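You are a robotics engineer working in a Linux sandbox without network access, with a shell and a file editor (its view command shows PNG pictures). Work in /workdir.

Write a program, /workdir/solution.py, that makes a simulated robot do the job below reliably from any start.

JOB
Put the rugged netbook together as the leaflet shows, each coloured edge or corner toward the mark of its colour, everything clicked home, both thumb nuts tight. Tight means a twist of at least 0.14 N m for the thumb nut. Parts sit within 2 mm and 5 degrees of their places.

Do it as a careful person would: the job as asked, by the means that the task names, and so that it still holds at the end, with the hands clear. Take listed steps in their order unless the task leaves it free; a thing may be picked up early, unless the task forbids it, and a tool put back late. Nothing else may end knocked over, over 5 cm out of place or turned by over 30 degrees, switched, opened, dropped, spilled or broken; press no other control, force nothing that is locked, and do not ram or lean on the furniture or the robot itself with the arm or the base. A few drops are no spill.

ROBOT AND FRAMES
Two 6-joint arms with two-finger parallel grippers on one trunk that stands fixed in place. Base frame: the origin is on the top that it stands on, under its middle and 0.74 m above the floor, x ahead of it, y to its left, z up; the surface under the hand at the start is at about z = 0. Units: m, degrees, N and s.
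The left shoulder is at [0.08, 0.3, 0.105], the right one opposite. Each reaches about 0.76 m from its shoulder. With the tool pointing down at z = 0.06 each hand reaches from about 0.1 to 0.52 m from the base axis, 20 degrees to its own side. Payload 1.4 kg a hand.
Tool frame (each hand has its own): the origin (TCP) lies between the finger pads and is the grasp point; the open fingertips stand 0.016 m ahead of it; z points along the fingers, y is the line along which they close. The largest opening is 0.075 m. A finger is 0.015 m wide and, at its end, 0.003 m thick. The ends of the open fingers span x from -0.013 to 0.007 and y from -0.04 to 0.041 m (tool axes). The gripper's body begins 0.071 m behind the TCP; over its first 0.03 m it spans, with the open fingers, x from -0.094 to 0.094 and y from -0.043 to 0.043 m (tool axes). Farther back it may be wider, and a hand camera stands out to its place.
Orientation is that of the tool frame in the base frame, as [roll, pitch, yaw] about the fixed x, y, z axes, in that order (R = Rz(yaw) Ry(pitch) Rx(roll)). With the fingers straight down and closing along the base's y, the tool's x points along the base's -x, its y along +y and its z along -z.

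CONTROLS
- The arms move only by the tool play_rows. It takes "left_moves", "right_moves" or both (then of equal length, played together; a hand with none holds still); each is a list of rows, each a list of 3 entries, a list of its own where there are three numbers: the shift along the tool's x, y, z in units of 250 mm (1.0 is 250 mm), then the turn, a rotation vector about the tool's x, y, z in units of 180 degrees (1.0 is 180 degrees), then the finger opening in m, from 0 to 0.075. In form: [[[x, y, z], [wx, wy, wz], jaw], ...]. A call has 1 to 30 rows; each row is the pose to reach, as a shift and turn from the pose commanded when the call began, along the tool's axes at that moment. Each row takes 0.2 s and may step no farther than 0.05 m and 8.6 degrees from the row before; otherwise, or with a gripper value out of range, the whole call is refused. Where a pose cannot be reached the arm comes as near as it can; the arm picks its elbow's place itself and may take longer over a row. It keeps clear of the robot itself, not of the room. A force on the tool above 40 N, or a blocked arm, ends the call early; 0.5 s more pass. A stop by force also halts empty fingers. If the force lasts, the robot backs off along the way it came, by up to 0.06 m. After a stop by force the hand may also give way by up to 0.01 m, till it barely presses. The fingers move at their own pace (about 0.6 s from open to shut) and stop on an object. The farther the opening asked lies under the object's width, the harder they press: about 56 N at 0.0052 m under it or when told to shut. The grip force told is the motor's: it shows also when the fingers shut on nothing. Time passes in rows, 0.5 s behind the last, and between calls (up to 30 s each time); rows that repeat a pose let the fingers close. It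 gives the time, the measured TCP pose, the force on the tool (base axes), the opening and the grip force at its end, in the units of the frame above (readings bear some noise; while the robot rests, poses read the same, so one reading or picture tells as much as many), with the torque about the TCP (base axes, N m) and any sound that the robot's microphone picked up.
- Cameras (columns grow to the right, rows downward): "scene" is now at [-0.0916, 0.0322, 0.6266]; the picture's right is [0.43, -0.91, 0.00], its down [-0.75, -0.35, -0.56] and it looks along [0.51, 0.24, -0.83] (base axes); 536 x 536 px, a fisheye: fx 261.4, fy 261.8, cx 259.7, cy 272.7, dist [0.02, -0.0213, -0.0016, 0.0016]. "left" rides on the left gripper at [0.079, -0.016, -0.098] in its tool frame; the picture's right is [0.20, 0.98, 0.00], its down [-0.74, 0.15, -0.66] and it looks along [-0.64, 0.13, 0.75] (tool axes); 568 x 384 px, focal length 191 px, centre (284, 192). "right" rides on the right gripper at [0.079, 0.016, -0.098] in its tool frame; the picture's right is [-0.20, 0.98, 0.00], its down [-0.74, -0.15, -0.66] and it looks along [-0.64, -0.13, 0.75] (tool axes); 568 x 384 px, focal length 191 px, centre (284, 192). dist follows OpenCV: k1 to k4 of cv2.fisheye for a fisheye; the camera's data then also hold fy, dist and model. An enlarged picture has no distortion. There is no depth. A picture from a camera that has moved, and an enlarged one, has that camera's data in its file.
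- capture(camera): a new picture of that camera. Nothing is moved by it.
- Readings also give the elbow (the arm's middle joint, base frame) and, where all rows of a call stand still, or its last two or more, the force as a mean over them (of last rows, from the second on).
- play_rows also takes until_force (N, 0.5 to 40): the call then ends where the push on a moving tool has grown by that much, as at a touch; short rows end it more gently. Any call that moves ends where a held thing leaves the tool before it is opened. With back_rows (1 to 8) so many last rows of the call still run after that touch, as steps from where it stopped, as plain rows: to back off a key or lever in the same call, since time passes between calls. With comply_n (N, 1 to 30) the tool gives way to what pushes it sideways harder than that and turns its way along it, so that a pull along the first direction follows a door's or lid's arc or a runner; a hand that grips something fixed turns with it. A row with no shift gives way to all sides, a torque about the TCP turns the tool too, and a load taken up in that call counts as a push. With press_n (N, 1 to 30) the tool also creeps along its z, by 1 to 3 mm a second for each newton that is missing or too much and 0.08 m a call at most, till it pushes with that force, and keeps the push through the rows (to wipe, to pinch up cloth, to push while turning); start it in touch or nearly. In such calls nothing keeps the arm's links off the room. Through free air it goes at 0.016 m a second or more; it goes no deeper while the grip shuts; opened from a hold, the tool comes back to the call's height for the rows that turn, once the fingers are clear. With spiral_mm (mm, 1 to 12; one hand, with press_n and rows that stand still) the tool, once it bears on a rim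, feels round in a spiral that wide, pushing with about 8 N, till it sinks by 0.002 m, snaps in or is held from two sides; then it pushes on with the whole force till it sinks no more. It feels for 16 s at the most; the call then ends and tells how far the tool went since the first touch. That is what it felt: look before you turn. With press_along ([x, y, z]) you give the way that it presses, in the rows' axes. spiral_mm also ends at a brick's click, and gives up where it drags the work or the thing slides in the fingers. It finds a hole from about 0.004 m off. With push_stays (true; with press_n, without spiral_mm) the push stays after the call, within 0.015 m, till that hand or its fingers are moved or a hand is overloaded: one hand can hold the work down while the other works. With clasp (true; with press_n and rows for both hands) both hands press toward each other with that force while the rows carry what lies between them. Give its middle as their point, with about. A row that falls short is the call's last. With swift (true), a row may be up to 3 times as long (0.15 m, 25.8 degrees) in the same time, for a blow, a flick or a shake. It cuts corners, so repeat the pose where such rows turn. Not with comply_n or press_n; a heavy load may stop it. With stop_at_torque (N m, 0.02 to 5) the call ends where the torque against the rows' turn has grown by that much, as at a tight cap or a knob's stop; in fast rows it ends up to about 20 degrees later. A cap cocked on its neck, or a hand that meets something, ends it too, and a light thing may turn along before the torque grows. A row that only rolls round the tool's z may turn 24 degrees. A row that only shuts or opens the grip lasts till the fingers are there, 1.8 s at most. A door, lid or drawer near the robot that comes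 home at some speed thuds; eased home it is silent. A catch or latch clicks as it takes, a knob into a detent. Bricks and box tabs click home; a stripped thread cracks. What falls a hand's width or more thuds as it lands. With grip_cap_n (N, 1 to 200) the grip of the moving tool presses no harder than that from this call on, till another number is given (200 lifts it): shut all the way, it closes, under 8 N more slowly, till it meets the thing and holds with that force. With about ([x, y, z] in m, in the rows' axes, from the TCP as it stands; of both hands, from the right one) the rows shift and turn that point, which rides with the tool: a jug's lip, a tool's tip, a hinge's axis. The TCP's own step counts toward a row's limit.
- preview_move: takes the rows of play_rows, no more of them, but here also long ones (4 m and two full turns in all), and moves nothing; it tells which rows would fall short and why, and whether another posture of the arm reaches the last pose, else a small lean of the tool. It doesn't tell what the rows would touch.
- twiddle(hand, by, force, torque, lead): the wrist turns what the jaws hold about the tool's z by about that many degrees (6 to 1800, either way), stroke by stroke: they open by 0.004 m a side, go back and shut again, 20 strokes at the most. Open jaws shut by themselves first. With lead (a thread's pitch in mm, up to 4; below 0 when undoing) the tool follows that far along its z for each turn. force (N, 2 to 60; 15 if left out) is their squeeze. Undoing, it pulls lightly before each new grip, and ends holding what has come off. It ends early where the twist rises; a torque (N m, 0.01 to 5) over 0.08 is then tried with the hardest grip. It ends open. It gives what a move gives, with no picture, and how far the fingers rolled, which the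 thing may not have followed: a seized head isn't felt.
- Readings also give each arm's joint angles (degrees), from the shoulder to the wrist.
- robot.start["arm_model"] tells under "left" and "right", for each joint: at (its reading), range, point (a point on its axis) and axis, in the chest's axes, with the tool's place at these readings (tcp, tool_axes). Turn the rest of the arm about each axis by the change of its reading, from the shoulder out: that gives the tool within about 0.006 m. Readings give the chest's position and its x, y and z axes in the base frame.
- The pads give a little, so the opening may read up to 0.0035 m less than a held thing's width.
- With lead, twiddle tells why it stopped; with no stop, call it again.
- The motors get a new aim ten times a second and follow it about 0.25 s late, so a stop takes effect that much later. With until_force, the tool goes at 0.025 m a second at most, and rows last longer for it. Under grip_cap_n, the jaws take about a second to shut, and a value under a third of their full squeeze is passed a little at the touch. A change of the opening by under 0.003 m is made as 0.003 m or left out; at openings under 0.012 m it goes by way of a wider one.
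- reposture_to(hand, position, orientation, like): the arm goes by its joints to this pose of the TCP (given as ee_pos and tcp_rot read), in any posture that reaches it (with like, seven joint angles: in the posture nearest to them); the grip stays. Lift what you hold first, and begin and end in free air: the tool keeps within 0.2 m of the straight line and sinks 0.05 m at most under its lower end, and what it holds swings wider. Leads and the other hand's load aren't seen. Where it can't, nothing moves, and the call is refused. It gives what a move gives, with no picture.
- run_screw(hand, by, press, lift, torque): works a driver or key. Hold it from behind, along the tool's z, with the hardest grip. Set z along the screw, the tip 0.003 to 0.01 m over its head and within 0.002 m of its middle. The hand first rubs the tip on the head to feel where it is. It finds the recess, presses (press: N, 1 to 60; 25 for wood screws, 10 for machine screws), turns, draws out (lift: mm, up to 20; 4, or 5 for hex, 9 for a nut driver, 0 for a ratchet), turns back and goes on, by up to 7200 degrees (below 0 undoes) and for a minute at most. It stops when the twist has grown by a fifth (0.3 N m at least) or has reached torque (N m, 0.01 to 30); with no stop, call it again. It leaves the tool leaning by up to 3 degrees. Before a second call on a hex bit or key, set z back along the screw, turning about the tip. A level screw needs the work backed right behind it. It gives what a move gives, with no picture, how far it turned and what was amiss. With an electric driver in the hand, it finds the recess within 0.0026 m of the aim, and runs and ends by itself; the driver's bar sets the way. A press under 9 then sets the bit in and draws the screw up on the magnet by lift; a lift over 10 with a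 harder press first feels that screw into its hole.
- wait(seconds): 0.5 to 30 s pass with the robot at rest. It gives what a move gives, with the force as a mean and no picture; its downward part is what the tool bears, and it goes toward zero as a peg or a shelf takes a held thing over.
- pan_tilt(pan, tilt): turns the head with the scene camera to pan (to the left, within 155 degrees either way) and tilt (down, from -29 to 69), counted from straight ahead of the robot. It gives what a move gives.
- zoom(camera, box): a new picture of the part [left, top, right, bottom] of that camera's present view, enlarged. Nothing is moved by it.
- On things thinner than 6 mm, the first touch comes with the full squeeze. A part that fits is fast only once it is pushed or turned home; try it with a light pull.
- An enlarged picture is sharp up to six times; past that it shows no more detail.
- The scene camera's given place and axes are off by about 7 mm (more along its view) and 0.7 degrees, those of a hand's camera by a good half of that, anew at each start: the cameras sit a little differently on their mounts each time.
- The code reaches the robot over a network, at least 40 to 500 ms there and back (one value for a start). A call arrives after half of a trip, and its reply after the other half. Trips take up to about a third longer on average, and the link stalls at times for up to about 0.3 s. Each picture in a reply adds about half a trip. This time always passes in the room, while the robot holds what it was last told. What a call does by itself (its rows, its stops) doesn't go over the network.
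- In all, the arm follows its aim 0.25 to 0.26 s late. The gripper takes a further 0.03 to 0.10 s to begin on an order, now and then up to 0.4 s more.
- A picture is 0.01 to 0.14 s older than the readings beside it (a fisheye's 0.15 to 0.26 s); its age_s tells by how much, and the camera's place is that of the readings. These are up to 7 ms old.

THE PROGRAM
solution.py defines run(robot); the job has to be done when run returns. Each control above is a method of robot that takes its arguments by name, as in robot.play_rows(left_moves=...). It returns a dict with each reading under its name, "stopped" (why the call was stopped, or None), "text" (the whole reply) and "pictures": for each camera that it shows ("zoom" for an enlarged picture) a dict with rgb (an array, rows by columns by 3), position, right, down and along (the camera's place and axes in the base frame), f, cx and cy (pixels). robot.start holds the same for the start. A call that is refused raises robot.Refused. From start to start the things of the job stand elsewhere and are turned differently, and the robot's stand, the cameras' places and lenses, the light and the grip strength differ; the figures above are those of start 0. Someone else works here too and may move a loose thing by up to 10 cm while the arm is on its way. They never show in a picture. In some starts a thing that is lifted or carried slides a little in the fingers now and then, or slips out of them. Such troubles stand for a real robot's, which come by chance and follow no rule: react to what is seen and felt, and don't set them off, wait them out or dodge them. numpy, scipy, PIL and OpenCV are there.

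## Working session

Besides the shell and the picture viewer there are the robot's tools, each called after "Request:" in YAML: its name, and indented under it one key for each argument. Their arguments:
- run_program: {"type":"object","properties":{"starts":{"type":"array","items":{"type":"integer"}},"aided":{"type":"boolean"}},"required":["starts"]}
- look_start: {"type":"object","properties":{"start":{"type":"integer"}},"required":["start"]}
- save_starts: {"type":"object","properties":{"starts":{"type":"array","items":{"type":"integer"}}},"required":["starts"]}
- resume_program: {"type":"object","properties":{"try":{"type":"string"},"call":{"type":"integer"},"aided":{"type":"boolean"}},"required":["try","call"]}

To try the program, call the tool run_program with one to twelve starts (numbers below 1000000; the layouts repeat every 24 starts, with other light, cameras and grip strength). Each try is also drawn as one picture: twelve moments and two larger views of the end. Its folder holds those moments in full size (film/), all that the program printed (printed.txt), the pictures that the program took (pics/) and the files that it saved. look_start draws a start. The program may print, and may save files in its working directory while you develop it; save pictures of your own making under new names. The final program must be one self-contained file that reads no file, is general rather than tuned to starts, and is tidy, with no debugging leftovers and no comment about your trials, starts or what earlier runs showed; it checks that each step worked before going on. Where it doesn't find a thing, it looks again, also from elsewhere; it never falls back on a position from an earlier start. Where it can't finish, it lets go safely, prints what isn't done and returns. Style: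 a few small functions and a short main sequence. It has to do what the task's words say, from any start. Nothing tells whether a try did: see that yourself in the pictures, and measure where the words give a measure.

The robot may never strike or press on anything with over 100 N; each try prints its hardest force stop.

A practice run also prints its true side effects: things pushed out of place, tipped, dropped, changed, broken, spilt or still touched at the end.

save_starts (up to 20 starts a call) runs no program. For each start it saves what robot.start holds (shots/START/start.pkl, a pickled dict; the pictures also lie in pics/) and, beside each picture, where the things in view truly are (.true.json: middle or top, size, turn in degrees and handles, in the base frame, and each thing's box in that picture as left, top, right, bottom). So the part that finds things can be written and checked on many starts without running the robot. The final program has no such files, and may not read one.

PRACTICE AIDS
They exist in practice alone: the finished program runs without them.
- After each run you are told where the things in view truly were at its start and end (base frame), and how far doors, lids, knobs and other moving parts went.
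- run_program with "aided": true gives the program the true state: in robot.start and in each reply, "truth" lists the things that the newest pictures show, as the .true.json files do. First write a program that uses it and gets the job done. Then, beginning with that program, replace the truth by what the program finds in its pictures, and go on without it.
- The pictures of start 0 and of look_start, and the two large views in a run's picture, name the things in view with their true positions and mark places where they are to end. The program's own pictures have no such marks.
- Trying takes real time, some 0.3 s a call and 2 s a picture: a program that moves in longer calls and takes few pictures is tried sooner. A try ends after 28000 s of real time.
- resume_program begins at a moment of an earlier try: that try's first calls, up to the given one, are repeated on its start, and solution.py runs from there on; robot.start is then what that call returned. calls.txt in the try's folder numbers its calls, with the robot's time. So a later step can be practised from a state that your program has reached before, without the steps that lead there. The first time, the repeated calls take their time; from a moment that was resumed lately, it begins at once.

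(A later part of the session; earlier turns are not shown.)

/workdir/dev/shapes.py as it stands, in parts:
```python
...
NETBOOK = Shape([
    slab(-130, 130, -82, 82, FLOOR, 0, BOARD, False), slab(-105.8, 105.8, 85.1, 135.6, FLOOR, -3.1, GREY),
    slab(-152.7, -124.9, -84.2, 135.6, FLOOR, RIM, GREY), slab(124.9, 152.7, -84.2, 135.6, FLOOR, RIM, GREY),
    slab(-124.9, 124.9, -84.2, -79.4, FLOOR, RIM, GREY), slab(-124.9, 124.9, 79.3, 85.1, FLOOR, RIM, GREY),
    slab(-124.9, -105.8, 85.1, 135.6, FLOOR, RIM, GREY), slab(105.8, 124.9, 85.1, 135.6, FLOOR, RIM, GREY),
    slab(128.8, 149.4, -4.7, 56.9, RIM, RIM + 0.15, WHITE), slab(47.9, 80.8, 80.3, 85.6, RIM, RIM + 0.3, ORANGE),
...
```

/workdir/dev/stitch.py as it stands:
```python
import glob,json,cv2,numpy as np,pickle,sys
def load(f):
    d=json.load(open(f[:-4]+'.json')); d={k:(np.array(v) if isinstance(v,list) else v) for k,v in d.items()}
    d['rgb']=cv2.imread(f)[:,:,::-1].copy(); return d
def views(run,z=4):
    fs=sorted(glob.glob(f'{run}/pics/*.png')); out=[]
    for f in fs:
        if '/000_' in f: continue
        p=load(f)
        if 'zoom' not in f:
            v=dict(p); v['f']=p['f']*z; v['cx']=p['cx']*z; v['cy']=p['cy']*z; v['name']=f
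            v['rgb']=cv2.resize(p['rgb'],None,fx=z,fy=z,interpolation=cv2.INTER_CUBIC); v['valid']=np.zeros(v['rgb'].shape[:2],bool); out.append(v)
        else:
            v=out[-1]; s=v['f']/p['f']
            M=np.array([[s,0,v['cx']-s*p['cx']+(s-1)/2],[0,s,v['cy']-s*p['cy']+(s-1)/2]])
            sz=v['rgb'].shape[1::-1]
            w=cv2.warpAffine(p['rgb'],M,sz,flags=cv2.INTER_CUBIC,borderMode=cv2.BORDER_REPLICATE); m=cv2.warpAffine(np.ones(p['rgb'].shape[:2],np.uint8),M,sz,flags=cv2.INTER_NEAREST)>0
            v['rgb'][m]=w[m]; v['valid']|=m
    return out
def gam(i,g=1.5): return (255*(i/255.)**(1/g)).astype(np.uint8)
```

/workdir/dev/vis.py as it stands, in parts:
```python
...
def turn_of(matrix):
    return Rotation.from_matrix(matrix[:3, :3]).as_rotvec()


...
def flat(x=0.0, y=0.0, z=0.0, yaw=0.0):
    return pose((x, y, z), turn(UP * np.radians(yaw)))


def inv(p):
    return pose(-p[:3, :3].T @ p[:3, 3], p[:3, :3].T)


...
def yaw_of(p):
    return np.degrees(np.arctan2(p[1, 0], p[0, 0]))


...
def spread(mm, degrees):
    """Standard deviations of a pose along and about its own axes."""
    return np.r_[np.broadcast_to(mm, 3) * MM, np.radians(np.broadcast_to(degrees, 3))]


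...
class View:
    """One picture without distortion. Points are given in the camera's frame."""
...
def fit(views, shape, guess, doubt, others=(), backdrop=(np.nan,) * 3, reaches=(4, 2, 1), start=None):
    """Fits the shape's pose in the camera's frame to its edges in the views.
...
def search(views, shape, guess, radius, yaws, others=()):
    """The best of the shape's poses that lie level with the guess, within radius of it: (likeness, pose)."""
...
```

Request:
run_program:
  starts: [0,1,2,3,4,5]

```text
start 0: the program ran to its end; ended at 76 s after 62 calls; force stops 0; side effects: none; picture: runs/009_start0/film.png
truly, at the start (base frame, m): processor middle [0.176, -0.091, 0.014], turned 7.0 degrees; blower fan middle [0.487, 0.285, 0.006], turned 106.0 degrees; copper heat sink middle [0.374, -0.286, 0.009], turned 82.0 degrees; slim disk middle [0.499, 0.421, 0.005], turned 0.0 degrees; charging inlet middle [0.479, -0.025, 0.006], turned -136.0 degrees; speaker middle [0.139, 0.057, 0.006], turned -3.0 degrees; speaker middle [0.468, 0.171, 0.006], turned 124.0 degrees; service cover middle [0.15, 0.533, 0.006], turned -101.0 degrees; spring clip middle [0.215, -0.272, 0.014], turned -23.0 degrees; blue memory board middle [0.245, -0.102, 0.014], turned -83.0 degrees; blue memory board middle [0.258, -0.206, 0.014], turned -83.0 degrees; wireless card middle [0.185, -0.16, 0.014], turned -83.0 degrees; coin cell middle [0.193, -0.22, 0.014], turned -83.0 degrees; netbook battery middle [0.416, 0.479, 0.01], turned -90.0 degrees; rubber foot middle [0.32, 0.336, 0.007], turned -8.0 degrees; rubber foot middle [0.66, 0.398, 0.007], turned -59.0 degrees
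truly, at the end (base frame, m): processor middle [0.176, -0.091, 0.014], turned 7.0 degrees; blower fan middle [0.487, 0.285, 0.006], turned 106.0 degrees; copper heat sink middle [0.374, -0.286, 0.009], turned 82.0 degrees; slim disk middle [0.499, 0.421, 0.005], turned 0.0 degrees; charging inlet middle [0.479, -0.025, 0.006], turned -136.0 degrees; speaker middle [0.139, 0.057, 0.006], turned -3.0 degrees; speaker middle [0.468, 0.171, 0.006], turned 124.0 degrees; service cover middle [0.15, 0.533, 0.006], turned -101.0 degrees; spring clip middle [0.215, -0.272, 0.014], turned -23.0 degrees; blue memory board middle [0.245, -0.102, 0.014], turned -83.0 degrees; blue memory board middle [0.258, -0.206, 0.014], turned -83.0 degrees; wireless card middle [0.185, -0.16, 0.014], turned -83.0 degrees; coin cell middle [0.193, -0.22, 0.014], turned -83.0 degrees; thumb nut middle [0.527, -0.218, 0.005], turned -83.0 degrees; thumb nut middle [0.573, -0.216, 0.005], turned -85.0 degrees; netbook battery middle [0.416, 0.479, 0.01], turned -90.0 degrees
[4.8, -1.8, 1.7] w 0.075 [ 18.6  11.9  99.7  70.   89.3 -23.5]
 left t 25.3 err [ 7.7 -2.3 -0.4] [-0.8 -0.1 -1.9] F [3.5, 0.4, 2.0] w 0.075 [ 21.1  -2.4 110.4  71.6  89.3  12.2]
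 left t 27.4 err [-4.4 -0.6 -1.1] [-0.7 -0.   2.6] F [-3.6, 2.2, -2.9] w 0.075 [ 22.6   1.9 105.4  72.4  89.3 -30.4]
 left t 28.5 err [-1.   5.7  4.4] [ 1.6  0.4 -1.4] F [0.7, -0.3, 1.4] w 0.075 [ 29.9 -14.4 119.6  66.8  87.1 -23.6]
 left t 31.8 err [-4.5 -2.8  0.9] [-1.1 -0.2 -2.9] F [-4.8, 2.5, -1.7] w 0.075 [27.9 12.7 96.8 69.8 89.1 71.1]
 left t 34.7 err [-0.3 -0.3  1.5] [0.5 1.3 2.7] F [2.3, -1.8, 3.0] w 0.075 [  4.7 -15.2 118.1  60.4  81.6 -24.9]
 left t 37.8 err [ 5.3 -3.5  6. ] [-1.8 -1.5 -1.1] F [1.3, 0.8, 2.3] w 0.075 [ 32.4 -15.1 119.8  73.1  89.3  77.5]
 left t 42.8 err [-5.7 -1.5 -2.1] [-0.5  0.1  0.9] F [-4.4, 0.7, -2.6] w 0.075 [ 29.1   0.9 105.7  73.3  89.5 -82.7]
 left t 46.5 err [-2.1  1.8  1.6] [ 0.4 -0.7 -2.4] F [-7.0, 0.3, -2.2] w 0.075 [ 0.7 23.8 77.8 78.2 89.5 -1.2]
 right t 49.3 err [-0.4  1.5 -1.6] [-0.7  0.9  0.9] F [1.3, 4.9, 2.1] w 0.075 [68.6 25.7 77.5 77.9 89.4  5.5]
 right t 51.6 err [-5.  -7.9  5.8] [-1.5 -0.1 -2.5] F [-4.5, -6.2, -2.1] w 0.075 [ 49.2  40.6  56.   75.6  73.1 -63. ]
 right t 53.3 err [-1.4  1.8 -4.5] [-1.   1.   1.1] F [3.8, 4.8, 2.4] w 0.075 [ 63.5  19.6  80.5  68.5  74.  -50.2]
 right t 55.4 err [ 1.4 -0.3  2. ] [1.6 0.4 2.1] F [-1.7, -6.2, -1.2] w 0.075 [66.4 28.1 71.6 78.9 89.  -6.5]
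 right t 56.8 err [-0.4 -0.4  3.6] [ 1.3 -0.6  1.3] F [-3.8, -6.6, -3.2] w 0.075 [54.1 40.9 55.9 81.9 89.7  2.9]
 right t 59.3 err [-2.8  2.3 -4.4] [-0.7  0.7 -2.1] F [1.8, 5.5, 2.2] w 0.075 [ 74.   22.9  74.8  83.2  89.5 -38.2]
 right t 62.0 err [-4.8 -6.5  4.3] [-0.3  0.5  2.3] F [-4.3, -5.9, -3.0] w 0.075 [51.5 28.9 73.  78.7 89.8 12. ]
 right t 64.7 err [-1.6 -2.1 -1.6] [-1.3  1.  -2.6] F [3.0, 3.7, 2.2] w 0.075 [ 61.9   8.8 101.2  71.7  89.7 -46.9]
 right t 66.4 err [  2.4 -10.3  -3.2] [-2.1 -0.3  2.3] F [-0.5, -2.2, -1.9] w 0.075 [ 70.3   8.8 100.2  63.   89.4  -8.8]
 right t 68.2 err [-2.   2.2  1.9] [ 1.6 -0.2 -2.4] F [-2.2, -5.3, -2.2] w 0.075 [ 65.5  28.2  77.3  73.   89.6 -46.5]
 right t 69.7 err [ 1.4 -6.4  2.9] [-1.1 -1.4 -1.3] F [-4.0, -4.7, -3.2] w 0.075 [ 41.9  28.3  66.5  73.4  75.4 -54.3]
 right t 71.8 err [-0.5  5.1  5. ] [ 2.3  0.5 -1.9] F [0.0, 0.4, 0.6] w 0.075 [ 66.5  28.3  68.7  81.1  88.6 -81.1]
 right t 76.3 err [ 5.5 -2.1 -7.4] [-0.5  0.7  2. ] F [5.4, 0.4, 0.1] w 0.075 [ 0.7 27.8 72.6 81.1 89.9 -0.7]
wall 1798275241.888887

start 1: the program ran to its end; ended at 79 s after 62 calls; force stops 0; side effects: none; picture: runs/009_start1/film.png
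truly, at the start (base frame, m): processor middle [0.231, -0.007, 0.014], turned -2.0 degrees; blower fan middle [0.438, 0.353, 0.006], turned -165.0 degrees; copper heat sink middle [0.461, -0.166, 0.005], turned -173.0 degrees; slim disk middle [0.445, 0.236, 0.005], turned -1.0 degrees; charging inlet middle [0.415, 0.134, 0.006], turned 32.0 degrees; speaker middle [0.494, -0.053, 0.006], turned -147.0 degrees; speaker middle [0.439, 0.075, 0.006], turned 102.0 degrees; service cover middle [0.096, 0.549, 0.006], turned -132.0 degrees; spring clip middle [0.24, -0.193, 0.014], turned -32.0 degrees; blue memory board middle [0.297, -0.03, 0.014], turned -92.0 degrees; blue memory board middle [0.294, -0.135, 0.014], turned -92.0 degrees; wireless card middle [0.229, -0.077, 0.014], turned -92.0 degrees; coin cell middle [0.227, -0.137, 0.014], turned -92.0 degrees; thumb nut middle [0.215, -0.322, 0.005], turned -86.0 degrees; thumb nut middle [0.299, -0.301, 0.005], turned 121.0 degrees; netbook battery middle [0.384, 0.547, 0.01], turned -90.0 degrees
truly, at the end (base frame, m): processor middle [0.231, -0.007, 0.014], turned -2.0 degrees; blower fan middle [0.438, 0.353, 0.006], turned -165.0 degrees; copper heat sink middle [0.461, -0.166, 0.005], turned -173.0 degrees; slim disk middle [0.445, 0.236, 0.005], turned -1.0 degrees; charging inlet middle [0.415, 0.134, 0.006], turned 32.0 degrees; speaker middle [0.494, -0.053, 0.006], turned -147.0 degrees; speaker middle [0.439, 0.075, 0.006], turned 102.0 degrees; service cover middle [0.096, 0.549, 0.006], turned -132.0 degrees; spring clip middle [0.24, -0.193, 0.014], turned -32.0 degrees; blue memory board middle [0.297, -0.03, 0.014], turned -92.0 degrees; blue memory board middle [0.294, -0.135, 0.014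], turned -92.0 degrees; wireless card middle [0.229, -0.077, 0.014], turned -92.0 degrees; coin cell middle [0.227, -0.137, 0.014], turned -92.0 degrees; thumb nut middle [0.215, -0.322, 0.005], turned -86.0 degrees; thumb nut middle [0.299, -0.301, 0.005], turned 121.0 degrees; netbook battery middle [0.384, 0.547, 0.01], turned -90.0 degrees
77e+02  7.310e+01  8.930e+01 -3.030e+01]
 left t 28.6 err [-2.1  6.1  4.9] [ 1.4  0.8 -1. ] F [0.9, 0.7, 2.0] w 0.075 [ 15.7 -18.6 122.4  68.3  87.1 -23.4]
 left t 31.6 err [-2.7 -0.9 -1.5] [-1.1 -0.4  2.6] F [-3.1, 2.0, -2.6] w 0.075 [ 18.3  -1.7 108.   73.   89.1 -81.4]
 left t 34.6 err [-0.1 -1.7  1.2] [-0.4  1.4 -2.6] F [4.0, -0.6, 1.3] w 0.075 [ 12.5  -6.  117.3  70.   89.3 -20.9]
 left t 37.2 err [ 5.  -4.6  1.4] [-1.  -0.1 -3. ] F [2.4, -1.8, 1.3] w 0.075 [ 39.5 -10.  118.2  71.   89.2  60.6]
 left t 39.5 err [-2.6 -1.4  2.5] [-0.2  1.5  2.4] F [2.9, -1.1, 1.6] w 0.075 [ 42.2 -20.3 127.7  64.7  93.2  26.2]
 left t 42.8 err [-3.4  0.6 -2.8] [ 0.8 -0.9  2.5] F [-2.8, 0.2, -2.7] w 0.075 [ 16.3  -5.5 117.7  67.1  91.  -81.8]
 left t 45.7 err [ 0.8  4.2 -1.3] [ 0.4 -0.8 -1.8] F [-4.1, 2.7, -2.3] w 0.075 [ 16.9  -0.4 111.2  68.6  90.7 -19. ]
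 left t 47.8 err [2.6 1.7 1.1] [ 0.8 -1.5 -1.9] F [-5.1, 1.4, -2.5] w 0.075 [ 0.9 24.3 77.4 77.3 89.9 -0.7]
 right t 51.5 err [-1.1 -9.6  1.5] [-1.2  0.1 -1.7] F [-2.8, -6.0, -3.4] w 0.075 [ 66.3  28.4  66.7  72.7  75.3 -47.6]
 right t 53.5 err [-2.9  4.  -4.9] [ 0.1  1.5 -1. ] F [1.4, 5.0, 0.9] w 0.075 [ 66.5  18.1  90.   72.4  88.6 -49.2]
 right t 55.5 err [  2.5 -11.    1.7] [-1.3 -0.2  2.3] F [-0.5, -6.1, -1.0] w 0.075 [72.9 18.6 86.8 65.9 89.1 -8.9]
 right t 57.5 err [ 0.7  0.8 -4.4] [-1.4 -0.1 -3.1] F [2.9, 4.1, 0.3] w 0.075 [ 57.8  17.1  91.8  65.1  83.8 -44.4]
 right t 59.2 err [ 0.2  3.3 -0. ] [ 2.5  0.5 -1.1] F [-2.3, -6.6, -3.1] w 0.075 [ 68.   39.8  59.2  78.8  88.6 -48.8]
 right t 60.9 err [ 1.2 -4.7 -2.4] [-2.1 -1.2  1.4] F [1.7, 3.7, 2.9] w 0.075 [ 65.3  23.8  74.8  68.   78.4 -42.2]
 right t 62.9 err [-5.2  0.7  1.6] [ 1.   0.2 -0.6] F [-5.0, -4.7, -3.3] w 0.075 [ 50.8  29.   74.   69.5  81.9 -47. ]
 right t 64.6 err [ 3.8 -2.1  5.2] [ 1.2 -1.3 -2.1] F [-3.9, -6.0, -3.0] w 0.075 [ 52.8  35.4  57.5  80.4  81.6 -60. ]
 right t 66.4 err [ 3.9 -7.8 -3.4] [-2.6 -0.1  1.3] F [3.3, 5.0, 2.4] w 0.075 [ 60.7  25.5  76.9  66.   76.8 -45.8]
 right t 69.5 err [-4.7  1.7  2.3] [1.5 0.  3.2] F [-4.0, -4.8, -4.2] w 0.075 [60.3 27.2 70.1 81.5 89.2 26. ]
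 right t 72.2 err [-1.4  3.5  1.1] [ 0.8  0.2 -2.5] F [-0.3, 0.3, -0.3] w 0.075 [ 74.   26.8  70.   82.4  89.6 -16.4]
 right t 75.3 err [-5.9 -0.2 -6.3] [-2.1  1.4  3. ] F [0.2, 6.3, 2.4] w 0.075 [ 71.9  20.1  82.4  65.8 103.7  44.5]
 right t 78.9 err [ 0.5 -1.6  2.6] [-1.2 -1.2 -1.6] F [-6.7, -1.6, -2.2] w 0.075 [ 0.8 24.8 74.4 80.7 90.6  2.8]
wall 1798275226.2593784

start 2: the program ran to its end; ended at 89 s after 62 calls; force stops 0; side effects: none; picture: runs/009_start2/film.png
truly, at the start (base frame, m): processor middle [0.108, -0.031, 0.014], turned 7.0 degrees; blower fan middle [0.607, 0.513, 0.006], turned 122.0 degrees; copper heat sink middle [0.353, -0.241, 0.007], turned -67.0 degrees; slim disk middle [0.433, 0.262, 0.005], turned 82.0 degrees; charging inlet middle [0.315, 0.408, 0.006], turned -127.0 degrees; speaker middle [0.363, -0.038, 0.006], turned 63.0 degrees; speaker middle [0.502, -0.077, 0.006], turned 17.0 degrees; service cover middle [0.123, 0.504, 0.006], turned 5.0 degrees; spring clip middle [0.146, -0.213, 0.014], turned -23.0 degrees; blue memory board middle [0.177, -0.043, 0.014], turned -83.0 degrees; blue memory board middle [0.19, -0.147, 0.014], turned -83.0 degrees; wireless card middle [0.117, -0.101, 0.014], turned -83.0 degrees; coin cell middle [0.124, -0.16, 0.014], turned -83.0 degrees; thumb nut middle [0.176, -0.305, 0.005], turned 59.0 degrees; thumb nut middle [0.403, 0.164, 0.005], turned -167.0 degrees; netbook battery middle [0.381, 0.496, 0.01], turned -89.0 degrees
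truly, at the end (base frame, m): processor middle [0.108, -0.031, 0.014], turned 7.0 degrees; blower fan middle [0.607, 0.513, 0.006], turned 122.0 degrees; copper heat sink middle [0.353, -0.241, 0.007], turned -67.0 degrees; slim disk middle [0.433, 0.262, 0.005], turned 82.0 degrees; charging inlet middle [0.315, 0.408, 0.006], turned -127.0 degrees; speaker middle [0.363, -0.038, 0.006], turned 63.0 degrees; speaker middle [0.502, -0.077, 0.006], turned 17.0 degrees; service cover middle [0.123, 0.504, 0.006], turned 5.0 degrees; spring clip middle [0.146, -0.213, 0.014], turned -23.0 degrees; blue memory board middle [0.177, -0.043, 0.014], turned -83.0 degrees; blue memory board middle [0.19, -0.147, 0.014], turned -83.0 degrees; wireless card middle [0.117, -0.101, 0.014], turned -83.0 degrees; coin cell middle [0.124, -0.16, 0.014], turned -83.0 degrees; thumb nut middle [0.176, -0.305, 0.005], turned 59.0 degrees; thumb nut middle [0.403, 0.164, 0.005], turned -167.0 degrees; netbook battery middle [0.381, 0.496, 0.01], turned -89.0 degrees
15.2  -2.  108.6  72.8  89.  -81.1]
 left t 30.4 err [-0.2 -1.3  0.8] [-0.6  1.  -2.8] F [3.4, -1.4, 1.8] w 0.0749 [  7.9  -6.7 118.   69.6  89.3 -21.2]
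 left t 33.1 err [ 3.9 -1.8  0.8] [-1.3 -0.3 -3.3] F [2.7, -1.2, 1.4] w 0.0749 [ 35.5 -13.2 121.   71.3  89.1  59.2]
 left t 37.8 err [-9.5  0.6 -2. ] [0.  1.1 1.7] F [-3.3, 0.4, -2.2] w 0.0749 [ 12.3  -5.6 117.5  69.2  89.8 -83.2]
 left t 40.9 err [-4.2  3.9 -1.7] [-0.3  0.3 -2.3] F [-3.6, 2.0, -2.7] w 0.0749 [ 13.   -1.4 112.3  69.3  89.7 -19.6]
 left t 43.8 err [-2.6 -0.3 -0.5] [-0.4 -0.7  2.7] F [-4.3, 1.8, -2.3] w 0.0749 [ 13.1   8.5  97.2  73.5  89.8 -76.3]
 left t 47.5 err [ 0.8 -0.2  0.4] [-0.3  0.8 -3.2] F [2.4, -4.0, 0.1] w 0.0749 [ 49.5  -3.8 110.2  73.9  89.1  48.7]
 left t 51.6 err [ 2.9 -4.3  1.9] [-0.6 -0.8  2.6] F [2.1, -1.8, 1.8] w 0.0749 [ 25.9 -17.6 121.8  74.9  89.8 -76.2]
 left t 55.7 err [-1.6  3.1  0.5] [ 0.7 -0.7 -2.5] F [-5.4, 0.4, -2.3] w 0.0749 [ 0.6 24.1 77.9 77.8 89.8 -1.3]
 right t 59.5 err [-2.4 -0.7 -4.8] [-1.3  1.4 -1.6] F [2.4, 5.1, 1.5] w 0.0749 [ 67.4  21.4  85.8  74.5  89.1 -49. ]
 right t 61.8 err [ 2.2 -9.9  2.5] [-1.1 -0.3  2.3] F [-1.1, -6.0, -1.8] w 0.0749 [73.7 22.  82.  67.  89.1 -8.8]
 right t 64.1 err [ 0.4 -2.7  3.9] [ 0.3 -0.8 -2.7] F [-4.1, -5.8, -3.0] w 0.0749 [ 65.9  25.3  71.7  66.8  78.  -38. ]
 right t 66.2 err [-2.7  1.8  3.9] [ 1.5  0.1 -1. ] F [-4.4, -4.4, -2.9] w 0.0749 [ 51.9  32.3  68.4  71.4  81.7 -47.1]
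 right t 68.1 err [ 1.9 -3.4 -5.4] [-2.2 -0.2  0.8] F [3.0, 5.5, 3.0] w 0.0749 [ 62.3  29.   72.2  66.6  76.9 -44.6]
 right t 71.7 err [-0.2  2.1 -6.7] [-1.1  1.1  2.3] F [1.8, 5.0, 2.4] w 0.0749 [ 71.9  23.4  78.   65.8 103.6  44.3]
 right t 74.7 err [ 4.1  6.7 -4.8] [ 0.1 -1.  -2.5] F [2.2, 5.5, 0.2] w 0.0749 [71.9 23.  84.1 72.5 90.9 -7.9]
 right t 77.0 err [ -7.  -10.    3.4] [-1.2  0.8  1.8] F [-2.9, -5.9, -2.1] w 0.0749 [63.3 23.3 80.6 57.7 92.   6.1]
 right t 79.5 err [-0.8  2.8  3.6] [ 1.3 -1.5 -1.9] F [-6.1, -7.6, -2.9] w 0.0749 [ 59.1  39.2  58.   81.   90.7 -33.3]
 right t 81.6 err [ 0.4 -2.3 -5.9] [-2.3  0.4  1.4] F [5.1, 6.2, 2.5] w 0.0749 [ 49.5  34.8  63.8  74.2  87.1 -24. ]
 right t 83.7 err [-1.9 -4.5  2.8] [-0.4  1.   2.5] F [-1.8, -2.0, -1.4] w 0.0749 [65.8 35.1 63.7 72.  89.7  2.8]
 right t 85.7 err [-2.7  0.9 -2. ] [-1.   1.2  1.3] F [1.9, 4.9, 1.7] w 0.0749 [61.1 23.9 73.8 64.2 94.2 13.5]
 right t 89.2 err [ 0.  -1.9  1.5] [-1.  -1.3 -0.8] F [-7.1, -0.7, -2.7] w 0.0749 [ 0.6 24.6 75.  80.  90.4  1.9]
wall 1798275233.7166178

start 3: the program crashed; ended at 13 s after 13 calls; force stops 0; side effects: none; picture: runs/009_start3/film.png
truly, at the start (base frame, m): processor middle [0.216, -0.066, 0.014], turned 4.0 degrees; blower fan middle [0.477, 0.242, 0.006], turned -1.0 degrees; copper heat sink middle [0.491, -0.322, 0.003], turned 94.0 degrees; slim disk middle [0.093, 0.135, 0.005], turned -62.0 degrees; charging inlet middle [0.477, 0.138, 0.006], turned 176.0 degrees; speaker middle [0.472, -0.022, 0.006], turned -165.0 degrees; speaker middle [0.588, -0.085, 0.006], turned 114.0 degrees; service cover middle [0.203, 0.516, 0.006], turned 62.0 degrees; spring clip middle [0.242, -0.249, 0.014], turned -27.0 degrees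; blue memory board middle [0.284, -0.081, 0.014], turned -86.0 degrees; blue memory board middle [0.29, -0.186, 0.014], turned -86.0 degrees; wireless card middle [0.22, -0.136, 0.014], turned -86.0 degrees; coin cell middle [0.224, -0.195, 0.014], turned -86.0 degrees; thumb nut middle [0.198, -0.329, 0.005], turned -55.0 degrees; thumb nut middle [0.567, -0.217, 0.005], turned 173.0 degrees; netbook battery middle [0.422, 0.427, 0.01], turned 110.0 degrees
truly, at the end (base frame, m): processor middle [0.216, -0.066, 0.014], turned 4.0 degrees; blower fan middle [0.477, 0.242, 0.006], turned -1.0 degrees; copper heat sink middle [0.491, -0.322, 0.003], turned 94.0 degrees; slim disk middle [0.093, 0.135, 0.005], turned -62.0 degrees; charging inlet middle [0.477, 0.138, 0.006], turned 176.0 degrees; speaker middle [0.472, -0.022, 0.006], turned -165.0 degrees; speaker middle [0.588, -0.085, 0.006], turned 114.0 degrees; service cover middle [0.203, 0.516, 0.006], turned 62.0 degrees; spring clip middle [0.242, -0.249, 0.014], turned -27.0 degrees; blue memory board middle [0.284, -0.081, 0.014], turned -86.0 degrees; blue memory board middle [0.29, -0.186, 0.014], turned -86.0 degrees; wireless card middle [0.22, -0.136, 0.014], turned -86.0 degrees; coin cell middle [0.224, -0.195, 0.014], turned -86.0 degrees; thumb nut middle [0.198, -0.329, 0.005], turned -55.0 degrees; thumb nut middle [0.567, -0.217, 0.005], turned 173.0 degrees; netbook battery middle [0.422, 0.427, 0.01], turned 110.0 degrees
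wall 1798275113.2389033
chassis 0.8005976 [0.29       0.14552715 0.021     ] -90.0
Traceback (most recent call last):
  File "solution.py", line 34, in run
    A.joint(p,Rm); note(A,'view'); n+=1
    ~~~~~~~^^^^^^
  File "/workdir/dev/bot0.py", line 36, in joint
    r=s.play(P[1:],**kw); s.rep(); return r
  File "/workdir/dev/bot0.py", line 17, in play
    s.r=s.robot.play_rows(**{s.h+'_moves':rows},**kw)
        ~~~~~~~~~~~~~~~~~^^^^^^^^^^^^^^^^^^^^^^^^^^^^
Refused: 0.0751 is not a number from 0 to 0.075

start 4: the program ran to its end; ended at 92 s after 62 calls; force stops 0; side effects: none; picture: runs/009_start4/film.png
truly, at the start (base frame, m): processor middle [0.245, -0.161, 0.014], turned 2.0 degrees; blower fan middle [0.682, 0.312, 0.006], turned -2.0 degrees; copper heat sink middle [0.542, -0.376, 0.003], turned -24.0 degrees; slim disk middle [0.49, 0.111, 0.005], turned 7.0 degrees; charging inlet middle [0.412, 0.233, 0.006], turned 70.0 degrees; speaker middle [0.555, -0.256, 0.006], turned 176.0 degrees; speaker middle [0.125, -0.021, 0.006], turned -54.0 degrees; service cover middle [0.244, 0.459, 0.006], turned 82.0 degrees; spring clip middle [0.266, -0.346, 0.014], turned -28.0 degrees; blue memory board middle [0.313, -0.179, 0.014], turned -88.0 degrees; blue memory board middle [0.316, -0.284, 0.014], turned -88.0 degrees; wireless card middle [0.247, -0.231, 0.014], turned -88.0 degrees; coin cell middle [0.249, -0.291, 0.014], turned -88.0 degrees; thumb nut middle [0.545, -0.395, 0.005], turned 23.0 degrees; thumb nut middle [0.381, -0.419, 0.005], turned -93.0 degrees; netbook battery middle [0.533, 0.512, 0.01], turned 86.0 degrees
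truly, at the end (base frame, m): processor middle [0.245, -0.161, 0.014], turned 2.0 degrees; blower fan middle [0.682, 0.312, 0.006], turned -2.0 degrees; copper heat sink middle [0.542, -0.376, 0.003], turned -24.0 degrees; slim disk middle [0.49, 0.111, 0.005], turned 7.0 degrees; charging inlet middle [0.412, 0.233, 0.006], turned 70.0 degrees; speaker middle [0.555, -0.256, 0.006], turned 176.0 degrees; speaker middle [0.125, -0.021, 0.006], turned -54.0 degrees; service cover middle [0.244, 0.459, 0.006], turned 82.0 degrees; spring clip middle [0.266, -0.346, 0.014], turned -28.0 degrees; blue memory board middle [0.313, -0.179, 0.014], turned -88.0 degrees; blue memory board middle [0.316, -0.284, 0.014], turned -88.0 degrees; wireless card middle [0.247, -0.231, 0.014], turned -88.0 degrees; coin cell middle [0.249, -0.291, 0.014], turned -88.0 degrees; thumb nut middle [0.545, -0.395, 0.005], turned 23.0 degrees; thumb nut middle [0.381, -0.419, 0.005], turned -93.0 degrees; netbook battery middle [0.533, 0.512, 0.01], turned 86.0 degrees
 [-4.2, 4.8, -3.9] w 0.0749 [ 49.6  30.9  66.4  81.1  88.8 -87.6]
 left t 31.8 err [-1.2 -1.8 -4.1] [ 0.7  2.1 -2.6] F [4.1, -3.6, 1.7] w 0.0749 [ 34.9  20.4  89.3  72.5  89.4 -24. ]
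 left t 34.0 err [ 4.6 -3.1 -2.7] [-0.5  0.3 -2.5] F [4.2, -1.7, 1.9] w 0.0749 [40.3  8.5 99.5 71.9 89.4 12.2]
 left t 36.1 err [ 1.2 -2.7 -0.4] [-1.3 -1.1 -2.2] F [-4.5, 3.6, -2.5] w 0.0749 [34.1 22.4 75.2 80.8 89.5 31.9]
 left t 39.5 err [-3.7  0.4 -3.6] [0.7 1.6 2.5] F [3.9, -2.6, 2.3] w 0.0749 [ 39.6  12.9  93.8  75.   89.5 -31.1]
 left t 41.2 err [-0.1  7.6  1. ] [ 2.3  0.7 -1.4] F [1.8, -1.8, 1.6] w 0.0749 [ 47.5  -1.3 109.1  65.2  87.  -24.1]
 left t 45.5 err [-4.5 -2.   2.1] [-1.3 -0.4 -1.9] F [-5.2, 3.6, -3.0] w 0.0749 [40.3 25.6 79.1 74.1 89.3 73.1]
 left t 49.3 err [-2.9  1.  -0.2] [1.1 1.8 2.5] F [2.5, -3.1, 3.0] w 0.0749 [ 25.3  -9.2 113.7  59.5  81.5 -24.9]
 left t 52.3 err [ 2.1 -1.4 -0.4] [-0.7 -1.6 -1.7] F [-6.1, 0.0, -3.2] w 0.0749 [ 0.7 24.  78.2 76.6 88.4 -0.6]
 right t 55.3 err [-3.7 -1.6 -4.4] [-1.7  1.4  0.9] F [0.7, 5.2, 1.2] w 0.0749 [ 72.3   7.9 101.2  53.   90.6   3.9]
 right t 57.5 err [ 1.6 10.2  1.4] [ 1.4 -0.3  2.1] F [1.6, 3.1, 2.2] w 0.0749 [ 59.9  -1.4 106.9  63.7  92.9  19.5]
 right t 59.9 err [5.6 5.8 0.3] [ 0.6 -0.9 -2.6] F [2.2, 3.2, 2.5] w 0.0749 [ 63.5  -6.6 110.5  65.4  88.7 -11. ]
 right t 63.3 err [-8.2 -5.4  0.1] [-0.2  1.4  2.3] F [-3.9, -3.4, -1.8] w 0.0749 [44.8 13.3 94.6 65.4 95.4 38.1]
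 right t 66.0 err [ 5.9  5.8 -1.5] [ 0.2 -1.  -2. ] F [3.0, 4.7, 1.0] w 0.0749 [ 60.8   6.5 101.8  71.   90.8   8. ]
 right t 69.0 err [-8.3 -7.5  0.4] [-1.9  0.5 -2.6] F [-4.9, -3.0, -0.7] w 0.0749 [ 40.7  23.2  84.2  65.3  73.1 -63. ]
 right t 71.3 err [-0.1  2.9  3.6] [2.1 0.  3.1] F [-4.9, -6.1, -2.7] w 0.0749 [ 57.8  31.8  65.9  71.1  85.8 -17.4]
 right t 73.7 err [-1.5 -3.1  1.3] [-2.3  0.2 -1.9] F [1.6, 2.9, 2.4] w 0.0749 [ 56.1   1.  101.1  66.5  76.  -47.5]
 right t 76.5 err [-0.2 -0.7 -1.6] [1.2 0.6 1.8] F [-2.7, -5.7, -2.6] w 0.0749 [58.9  9.6 97.3 72.4 88.8 -6. ]
 right t 79.5 err [-3.9  0.2  0.4] [ 0.8 -0.1  2.3] F [-4.9, -3.2, -3.2] w 0.0749 [40.7 15.1 86.7 77.7 89.5 37.4]
 right t 81.3 err [1.9 0.4 0.7] [ 1.4 -0.6  1.9] F [-2.6, -3.9, -3.2] w 0.0749 [45.5 29.8 67.3 81.5 89.4 51.7]
 right t 86.7 err [-0.  -2.5 -6.5] [-1.5  1.3 -2.6] F [4.0, 5.4, 1.4] w 0.0749 [ 61.4  27.4  79.5  75.1  89.5 -84.5]
 right t 91.9 err [  0.4  -2.2 -14.3] [-0.4  1.6  2.1] F [1.2, -0.1, -1.9] w 0.0749 [ 0.6 27.5 75.1 80.1 89.7 -1.1]
wall 1798275254.253885

start 5: the program crashed; ended at 13 s after 13 calls; force stops 0; side effects: none; picture: runs/009_start5/film.png
truly, at the start (base frame, m): processor middle [0.187, -0.136, 0.014], turned 16.0 degrees; blower fan middle [0.475, 0.298, 0.006], turned -56.0 degrees; copper heat sink middle [0.347, -0.089, 0.007], turned -170.0 degrees; slim disk middle [0.479, 0.17, 0.005], turned -25.0 degrees; charging inlet middle [0.482, -0.152, 0.006], turned -1.0 degrees; speaker middle [0.482, -0.037, 0.006], turned 179.0 degrees; speaker middle [0.66, -0.229, 0.006], turned -144.0 degrees; service cover middle [0.257, 0.456, 0.006], turned 90.0 degrees; spring clip middle [0.253, -0.309, 0.014], turned -14.0 degrees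; blue memory board middle [0.257, -0.136, 0.014], turned -74.0 degrees; blue memory board middle [0.286, -0.237, 0.014], turned -74.0 degrees; wireless card middle [0.207, -0.203, 0.014], turned -74.0 degrees; coin cell middle [0.223, -0.261, 0.014], turned -74.0 degrees; thumb nut middle [0.506, 0.091, 0.005], turned 54.0 degrees; thumb nut middle [0.473, 0.043, 0.005], turned 156.0 degrees; netbook battery middle [0.43, 0.451, 0.01], turned -93.0 degrees
truly, at the end (base frame, m): processor middle [0.187, -0.136, 0.014], turned 16.0 degrees; blower fan middle [0.475, 0.298, 0.006], turned -56.0 degrees; copper heat sink middle [0.347, -0.089, 0.007], turned -170.0 degrees; slim disk middle [0.479, 0.17, 0.005], turned -25.0 degrees; charging inlet middle [0.482, -0.152, 0.006], turned -1.0 degrees; speaker middle [0.482, -0.037, 0.006], turned 179.0 degrees; speaker middle [0.66, -0.229, 0.006], turned -144.0 degrees; service cover middle [0.257, 0.456, 0.006], turned 90.0 degrees; spring clip middle [0.253, -0.309, 0.014], turned -14.0 degrees; blue memory board middle [0.257, -0.136, 0.014], turned -74.0 degrees; blue memory board middle [0.286, -0.237, 0.014], turned -74.0 degrees; wireless card middle [0.207, -0.203, 0.014], turned -74.0 degrees; coin cell middle [0.223, -0.261, 0.014], turned -74.0 degrees; thumb nut middle [0.506, 0.091, 0.005], turned 54.0 degrees; thumb nut middle [0.473, 0.043, 0.005], turned 156.0 degrees; netbook battery middle [0.43, 0.451, 0.01], turned -93.0 degrees
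wall 1798275113.0540757
chassis 0.7828093 [0.29     0.155738 0.021   ] -90.0
Traceback (most recent call last):
  File "solution.py", line 34, in run
    A.joint(p,Rm); note(A,'view'); n+=1
    ~~~~~~~^^^^^^
  File "/workdir/dev/bot0.py", line 36, in joint
    r=s.play(P[1:],**kw); s.rep(); return r
  File "/workdir/dev/bot0.py", line 17, in play
    s.r=s.robot.play_rows(**{s.h+'_moves':rows},**kw)
        ~~~~~~~~~~~~~~~~~^^^^^^^^^^^^^^^^^^^^^^^^^^^^
Refused: 0.0751 is not a number from 0 to 0.075
```

```bash
cd /workdir; grep -h wall runs/0{09,1?}_*/printed.txt
```

```text
wall 1798275136.0959916
wall 1798275241.888887
wall 1798275113.6486292
wall 1798275226.2593784
wall 1798275113.0512874
wall 1798275233.7166178
wall 1798275113.2389033
wall 1798275133.7505915
wall 1798275254.253885
wall 1798275113.0540757grep: runs/01?_*/printed.txt: No such file or directory
```

```bash
cd /workdir/dev; cat > an009a.py <<'E'
from tools import *
from shapes import *
from kin import Kin
np.set_printoptions(precision=2,suppress=True,linewidth=200)
out={}
for st in (0,1,2,4):
    L=pickle.load(open(f'../runs/009_start{st}/log.pkl','rb'))
    v=View(L[1]['pic']); g=inv(v.told)@flat(.29,.12,.021,-90)
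    sc,g=search([v],NETBOOK,g,.16,range(-24,25,4))
    g,sh,cov=fit([v],NETBOOK,g,spread([10,10,5],[1,1,3]),reaches=(8,4,3,2))
    N0=v.told@g; print('start',st,'scene %.2f %.2f'%(sc,sh),N0[:3,3]*1000,yaw_of(N0))
    N0=flat(*N0[:2,3],.021,yaw_of(N0))
    rows=[]
    for e in L:
        if e['tag']!='view': continue
        v=View(e['pic']); g=inv(v.told)@N0
        sc,g=search([v],NETBOOK,g,0.04,range(-9,10,3))
        place,sh,cov=fit([v],NETBOOK,g,spread(10,3),reaches=(10,8,6,4,2,1,1))
        N=v.told@place
        print(e['h'],'%.2f %.2f'%(sc,sh),N[:3,3]*1000,np.degrees(turn_of(N@flat(yaw=90))),np.sqrt(np.diag(cov))[:3]*1000)
        rows.append(dict(h=e['h'],r=e['r'],told=v.told,place=place,share=sh,cov=cov,cp=e['cp'],cR=e['cR']))
    out[st]=rows,N0
pickle.dump(out,open('../tmp/cal009.pkl','wb'))
E
time python an009a.py
```

```text
start 0 scene 0.80 0.81 [284.47 142.57   7.53] -89.92015578954204
left 0.77 0.83 [290.85 156.76  24.63] [0.12 0.95 0.73] [0.16 0.27 0.32]
left 0.77 0.91 [291.81 154.85  25.46] [0.4  0.74 0.87] [0.24 0.12 0.33]
left 0.67 0.75 [291.81 151.49  26.25] [-0.11  0.92  1.31] [0.3  0.15 0.31]
left 0.71 0.87 [290.33 152.16  27.34] [0.49 0.49 0.81] [0.19 0.16 0.26]
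left 0.79 0.74 [289.77 154.2   27.85] [0.46 0.94 1.32] [0.16 0.1  0.21]
left 0.76 0.84 [285.7  154.73  26.19] [0.37 1.24 1.06] [0.22 0.13 0.24]
left 0.75 0.87 [288.93 154.06  26.51] [0.55 0.99 0.6 ] [0.18 0.12 0.3 ]
left 0.75 0.88 [290.3  154.27  25.32] [0.06 1.03 1.01] [0.16 0.24 0.36]
left 0.62 0.90 [280.81 153.23  27.72] [0.25 1.22 1.44] [0.14 0.11 0.19]
left 0.82 0.86 [287.55 152.96  25.05] [-0.18  0.94  0.64] [0.31 0.18 0.36]
left 0.74 0.86 [282.51 153.87  24.3 ] [0.31 1.45 1.  ] [0.18 0.22 0.27]
left 0.80 0.78 [293.39 151.63  26.46] [0.4  0.5  1.08] [0.19 0.16 0.28]
right 0.71 0.55 [286.86 163.92  26.23] [ 2.35  1.84 -0.13] [0.98 0.87 1.07]
right 0.50 0.47 [285.36 177.28  31.37] [1.07 1.35 1.31] [0.52 0.3  0.53]
right 0.70 0.83 [284.97 168.04  29.93] [3.4  1.21 0.85] [0.29 0.18 0.36]
right 0.73 0.63 [284.91 162.87  25.38] [2.67 1.5  0.54] [0.83 0.52 0.8 ]
right 0.63 0.69 [283.72 157.79  28.88] [2.68 1.23 0.74] [0.23 0.12 0.29]
right 0.65 0.68 [283.05 166.49  25.72] [2.81 2.05 0.89] [0.37 0.38 0.67]
right 0.58 0.43 [286.73 170.17  27.43] [1.78 0.71 0.1 ] [0.64 0.24 0.61]
right 0.45 0.41 [283.35 167.34  29.53] [2.52 1.11 0.92] [0.72 0.44 0.64]
right 0.61 0.72 [283.42 165.53  29.43] [2.99 1.95 0.68] [0.78 0.69 0.66]
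right 0.59 0.66 [285.94 161.78  27.23] [2.56 1.72 0.78] [0.26 0.2  0.36]
right 0.51 0.71 [284.6  165.26  31.63] [3.16 0.01 1.23] [0.53 0.26 0.43]
right 0.69 0.82 [282.69 166.56  27.04] [2.93 1.27 0.91] [0.22 0.13 0.33]
start 1 scene 0.76 0.87 [244.94 195.19  13.56] -89.92876840550483
left 0.79 0.84 [250.08 180.07  20.12] [-3.   -0.59  0.84] [0.17 0.17 0.24]
left 0.77 0.88 [243.13 174.27  15.19] [-2.62 -0.94  1.6 ] [0.26 0.13 0.29]
left 0.71 0.79 [233.89 174.33   9.02] [-2.5  -0.82  1.32] [0.18 0.28 0.37]
left 0.78 0.94 [254.93 200.42  14.5 ] [-1.99 -1.76  2.  ] [0.19 0.12 0.24]
left 0.81 0.78 [255.52 187.65  12.95] [-1.79 -1.66  1.37] [0.2  0.12 0.29]
left 0.79 0.79 [256.64 186.4   18.87] [-2.53 -1.44  1.16] [0.17 0.16 0.32]
left 0.71 0.81 [243.8  176.45  13.18] [-2.1  -1.65  1.38] [0.18 0.2  0.31]
left 0.76 0.77 [256.28 192.13  14.72] [-1.97 -1.67  2.  ] [0.18 0.11 0.3 ]
left 0.68 0.85 [242.24 201.2   12.66] [-2.8  -0.21  1.56] [0.19 0.21 0.34]
left 0.71 0.85 [250.63 191.59  16.69] [-2.79 -0.45  1.11] [0.24 0.2  0.24]
left 0.72 0.78 [244.54 178.51  14.37] [-2.26 -1.76  1.56] [0.21 0.19 0.29]
left 0.78 0.80 [252.71 188.52  13.52] [-2.3  -1.26  1.56] [0.17 0.1  0.23]
right 0.61 0.89 [238.9  205.04  24.93] [ 0.73  0.38 -0.73] [0.24 0.16 0.28]
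right 0.41 0.44 [242.43 205.39  26.1 ] [ 0.79 -0.1  -0.68] [0.53 0.3  0.51]
right 0.67 0.76 [242.29 205.69  25.81] [ 0.86  0.42 -0.98] [0.61 0.35 0.52]
right 0.68 0.64 [242.1  205.91  25.16] [ 0.56  0.37 -0.74] [0.75 0.25 0.43]
right 0.50 0.70 [239.42 203.34  26.06] [ 0.46 -0.12 -0.7 ] [0.22 0.18 0.28]
right 0.61 0.78 [242.32 204.73  25.58] [ 0.8   0.46 -1.3 ] [0.25 0.18 0.3 ]
right 0.53 0.67 [241.02 206.22  23.15] [ 0.33  0.2  -0.86] [0.62 0.26 0.4 ]
right 0.48 0.69 [236.65 206.52  23.6 ] [ 0.49  0.43 -0.47] [0.64 0.34 0.52]
right 0.61 0.72 [239.03 206.87  26.45] [ 0.77  0.51 -0.94] [0.31 0.19 0.29]
right 0.66 0.72 [244.58 203.6   22.71] [ 0.3   0.31 -1.17] [0.47 0.23 0.5 ]
right 0.64 0.71 [241.63 203.49  25.36] [ 0.53  0.19 -0.5 ] [0.52 0.3  0.56]
right 0.71 0.82 [247.36 205.4   27.18] [ 1.21  0.16 -1.48] [0.34 0.3  0.38]
start 2 scene 0.75 0.92 [241.3  211.5    9.31] -89.42465306120195
left 0.79 0.91 [246.39 186.07  20.32] [-1.55  0.09  0.6 ] [0.15 0.15 0.2 ]
left 0.77 0.89 [238.26 184.17  17.3 ] [-1.01  0.15  1.01] [0.22 0.13 0.29]
left 0.81 0.82 [248.85 190.63  14.72] [-0.26 -0.45  1.29] [0.21 0.11 0.28]
left 0.79 0.84 [251.27 189.74  18.16] [-0.79 -0.41  0.95] [0.18 0.16 0.31]
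left 0.71 0.84 [236.52 184.62  15.53] [-0.4  -0.12  0.69] [0.2  0.19 0.29]
left 0.78 0.77 [250.88 193.69  15.5 ] [-0.29 -0.57  1.32] [0.18 0.1  0.28]
left 0.70 0.83 [247.67 204.4   16.26] [-0.9  -0.34  0.99] [0.18 0.2  0.32]
left 0.72 0.81 [238.87 185.59  16.01] [-0.42 -0.43  1.08] [0.17 0.17 0.26]
left 0.78 0.83 [249.2  191.08  15.47] [-0.56 -0.38  0.97] [0.16 0.09 0.22]
left 0.71 0.85 [237.37 183.92  15.23] [-0.44 -0.18  0.71] [0.2  0.2  0.32]
left 0.71 0.80 [248.32 200.02  14.46] [-1.39 -0.23  0.96] [0.27 0.28 0.42]
left 0.77 0.77 [236.8  186.14  15.88] [-0.74 -0.19  1.11] [0.17 0.17 0.28]
right 0.43 0.40 [229.22 203.38  22.8 ] [ 0.4  -0.88  2.8 ] [0.53 0.33 0.65]
right 0.71 0.74 [228.09 208.56  22.84] [ 0.66 -0.85  2.58] [0.57 0.36 0.56]
right 0.69 0.80 [234.39 203.9   20.29] [ 0.58 -1.46  2.24] [0.24 0.19 0.32]
right 0.52 0.65 [227.03 198.35  17.32] [ 0.08 -1.31  2.65] [0.56 0.26 0.41]
right 0.65 0.70 [231.43 202.61  20.99] [ 0.56 -1.43  2.32] [0.26 0.2  0.3 ]
right 0.75 0.80 [229.09 212.23  21.75] [ 0.56 -1.37  2.37] [0.32 0.24 0.36]
right 0.70 0.62 [224.53 206.8   22.52] [ 0.49 -0.7   2.82] [0.77 0.36 0.61]
right 0.71 0.79 [230.53 205.98  19.5 ] [ 0.27 -1.57  1.96] [0.34 0.14 0.32]
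right 0.61 0.67 [227.49 198.23  19.59] [-0.01 -0.65  2.6 ] [0.43 0.23 0.37]
right 0.43 0.53 [225.4  200.38  18.85] [ 0.32 -1.32  2.2 ] [0.44 0.26 0.35]
right 0.68 0.75 [229.52 205.58  21.24] [ 0.48 -1.29  2.24] [0.29 0.16 0.41]
right 0.77 0.80 [230.75 205.81  19.09] [ 0.12 -1.46  1.92] [0.33 0.11 0.32]
start 4 scene 0.78 0.98 [306.52  47.34  28.31] -90.1961600125558
left 0.77 0.76 [290.78  46.87  27.58] [-0.49 -0.07  1.11] [0.3 0.2 0.4]
left 0.68 0.67 [289.86  47.37  28.35] [-0.73  0.4   0.91] [0.29 0.4  0.51]
left 0.75 0.92 [289.52  46.33  26.4 ] [-1.11 -0.01  1.27] [0.22 0.11 0.26]
left 0.68 0.50 [295.46  36.81  23.38] [-0.66 -1.04  1.77] [0.55 0.31 0.52]
left 0.72 0.85 [286.49  45.76  25.73] [-1.01 -0.26  1.02] [0.2  0.16 0.23]
left 0.69 0.77 [290.23  47.78  27.49] [-0.66 -0.37  1.53] [0.19 0.12 0.2 ]
left 0.74 0.75 [287.18  47.83  27.46] [-0.8   0.21  1.07] [0.2  0.15 0.28]
left 0.75 0.94 [285.5   48.26  26.51] [-0.75  0.24  1.44] [0.21 0.11 0.25]
left 0.70 0.81 [289.73  46.09  27.5 ] [-0.7  -0.4   0.89] [0.2  0.15 0.35]
left 0.78 0.80 [288.53  45.83  28.15] [-1.12  0.15  1.13] [0.21 0.29 0.5 ]
left 0.66 0.89 [283.75  48.07  26.87] [-1.03  0.29  1.41] [0.15 0.1  0.18]
left 0.72 0.83 [291.09  47.8   29.29] [-0.98 -0.08  1.11] [0.33 0.14 0.35]
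right 0.75 0.86 [284.74  42.51  22.26] [ 0.4   1.69 -1.29] [0.13 0.37 0.3 ]
right 0.70 0.71 [287.72  47.41  22.9 ] [ 0.47  1.27 -1.65] [0.46 0.55 0.62]
right 0.77 0.79 [284.3   46.03  22.  ] [ 0.18  1.83 -1.1 ] [0.48 0.53 0.58]
right 0.80 0.90 [286.96  53.5   26.89] [ 0.64  1.08 -1.67] [0.15 0.15 0.23]
right 0.75 0.72 [284.61  47.42  24.07] [ 0.11  1.52 -1.28] [0.45 0.58 0.64]
right 0.70 0.65 [285.06  50.62  27.11] [ 0.13  1.59 -1.23] [0.24 0.2  0.24]
right 0.75 0.89 [281.41  45.38  25.28] [ 0.29  1.44 -1.47] [0.17 0.11 0.28]
right 0.80 0.93 [286.4   43.87  22.34] [ 0.19  1.84 -1.33] [0.3  0.17 0.35]
right 0.76 0.77 [285.21  46.59  23.8 ] [-0.05  1.35 -1.44] [0.36 0.41 0.55]
right 0.81 0.89 [287.07  53.35  26.45] [ 0.36  1.15 -1.84] [0.21 0.17 0.36]
right 0.79 0.92 [283.15  53.64  26.84] [ 0.38  1.12 -1.54] [0.18 0.12 0.24]
right 0.67 0.82 [287.26  44.49  27.01] [ 0.06  0.95 -1.39] [0.14 0.09 0.15]
real	1m9.318s
user	2m7.598s
sys	0m9.339s
```

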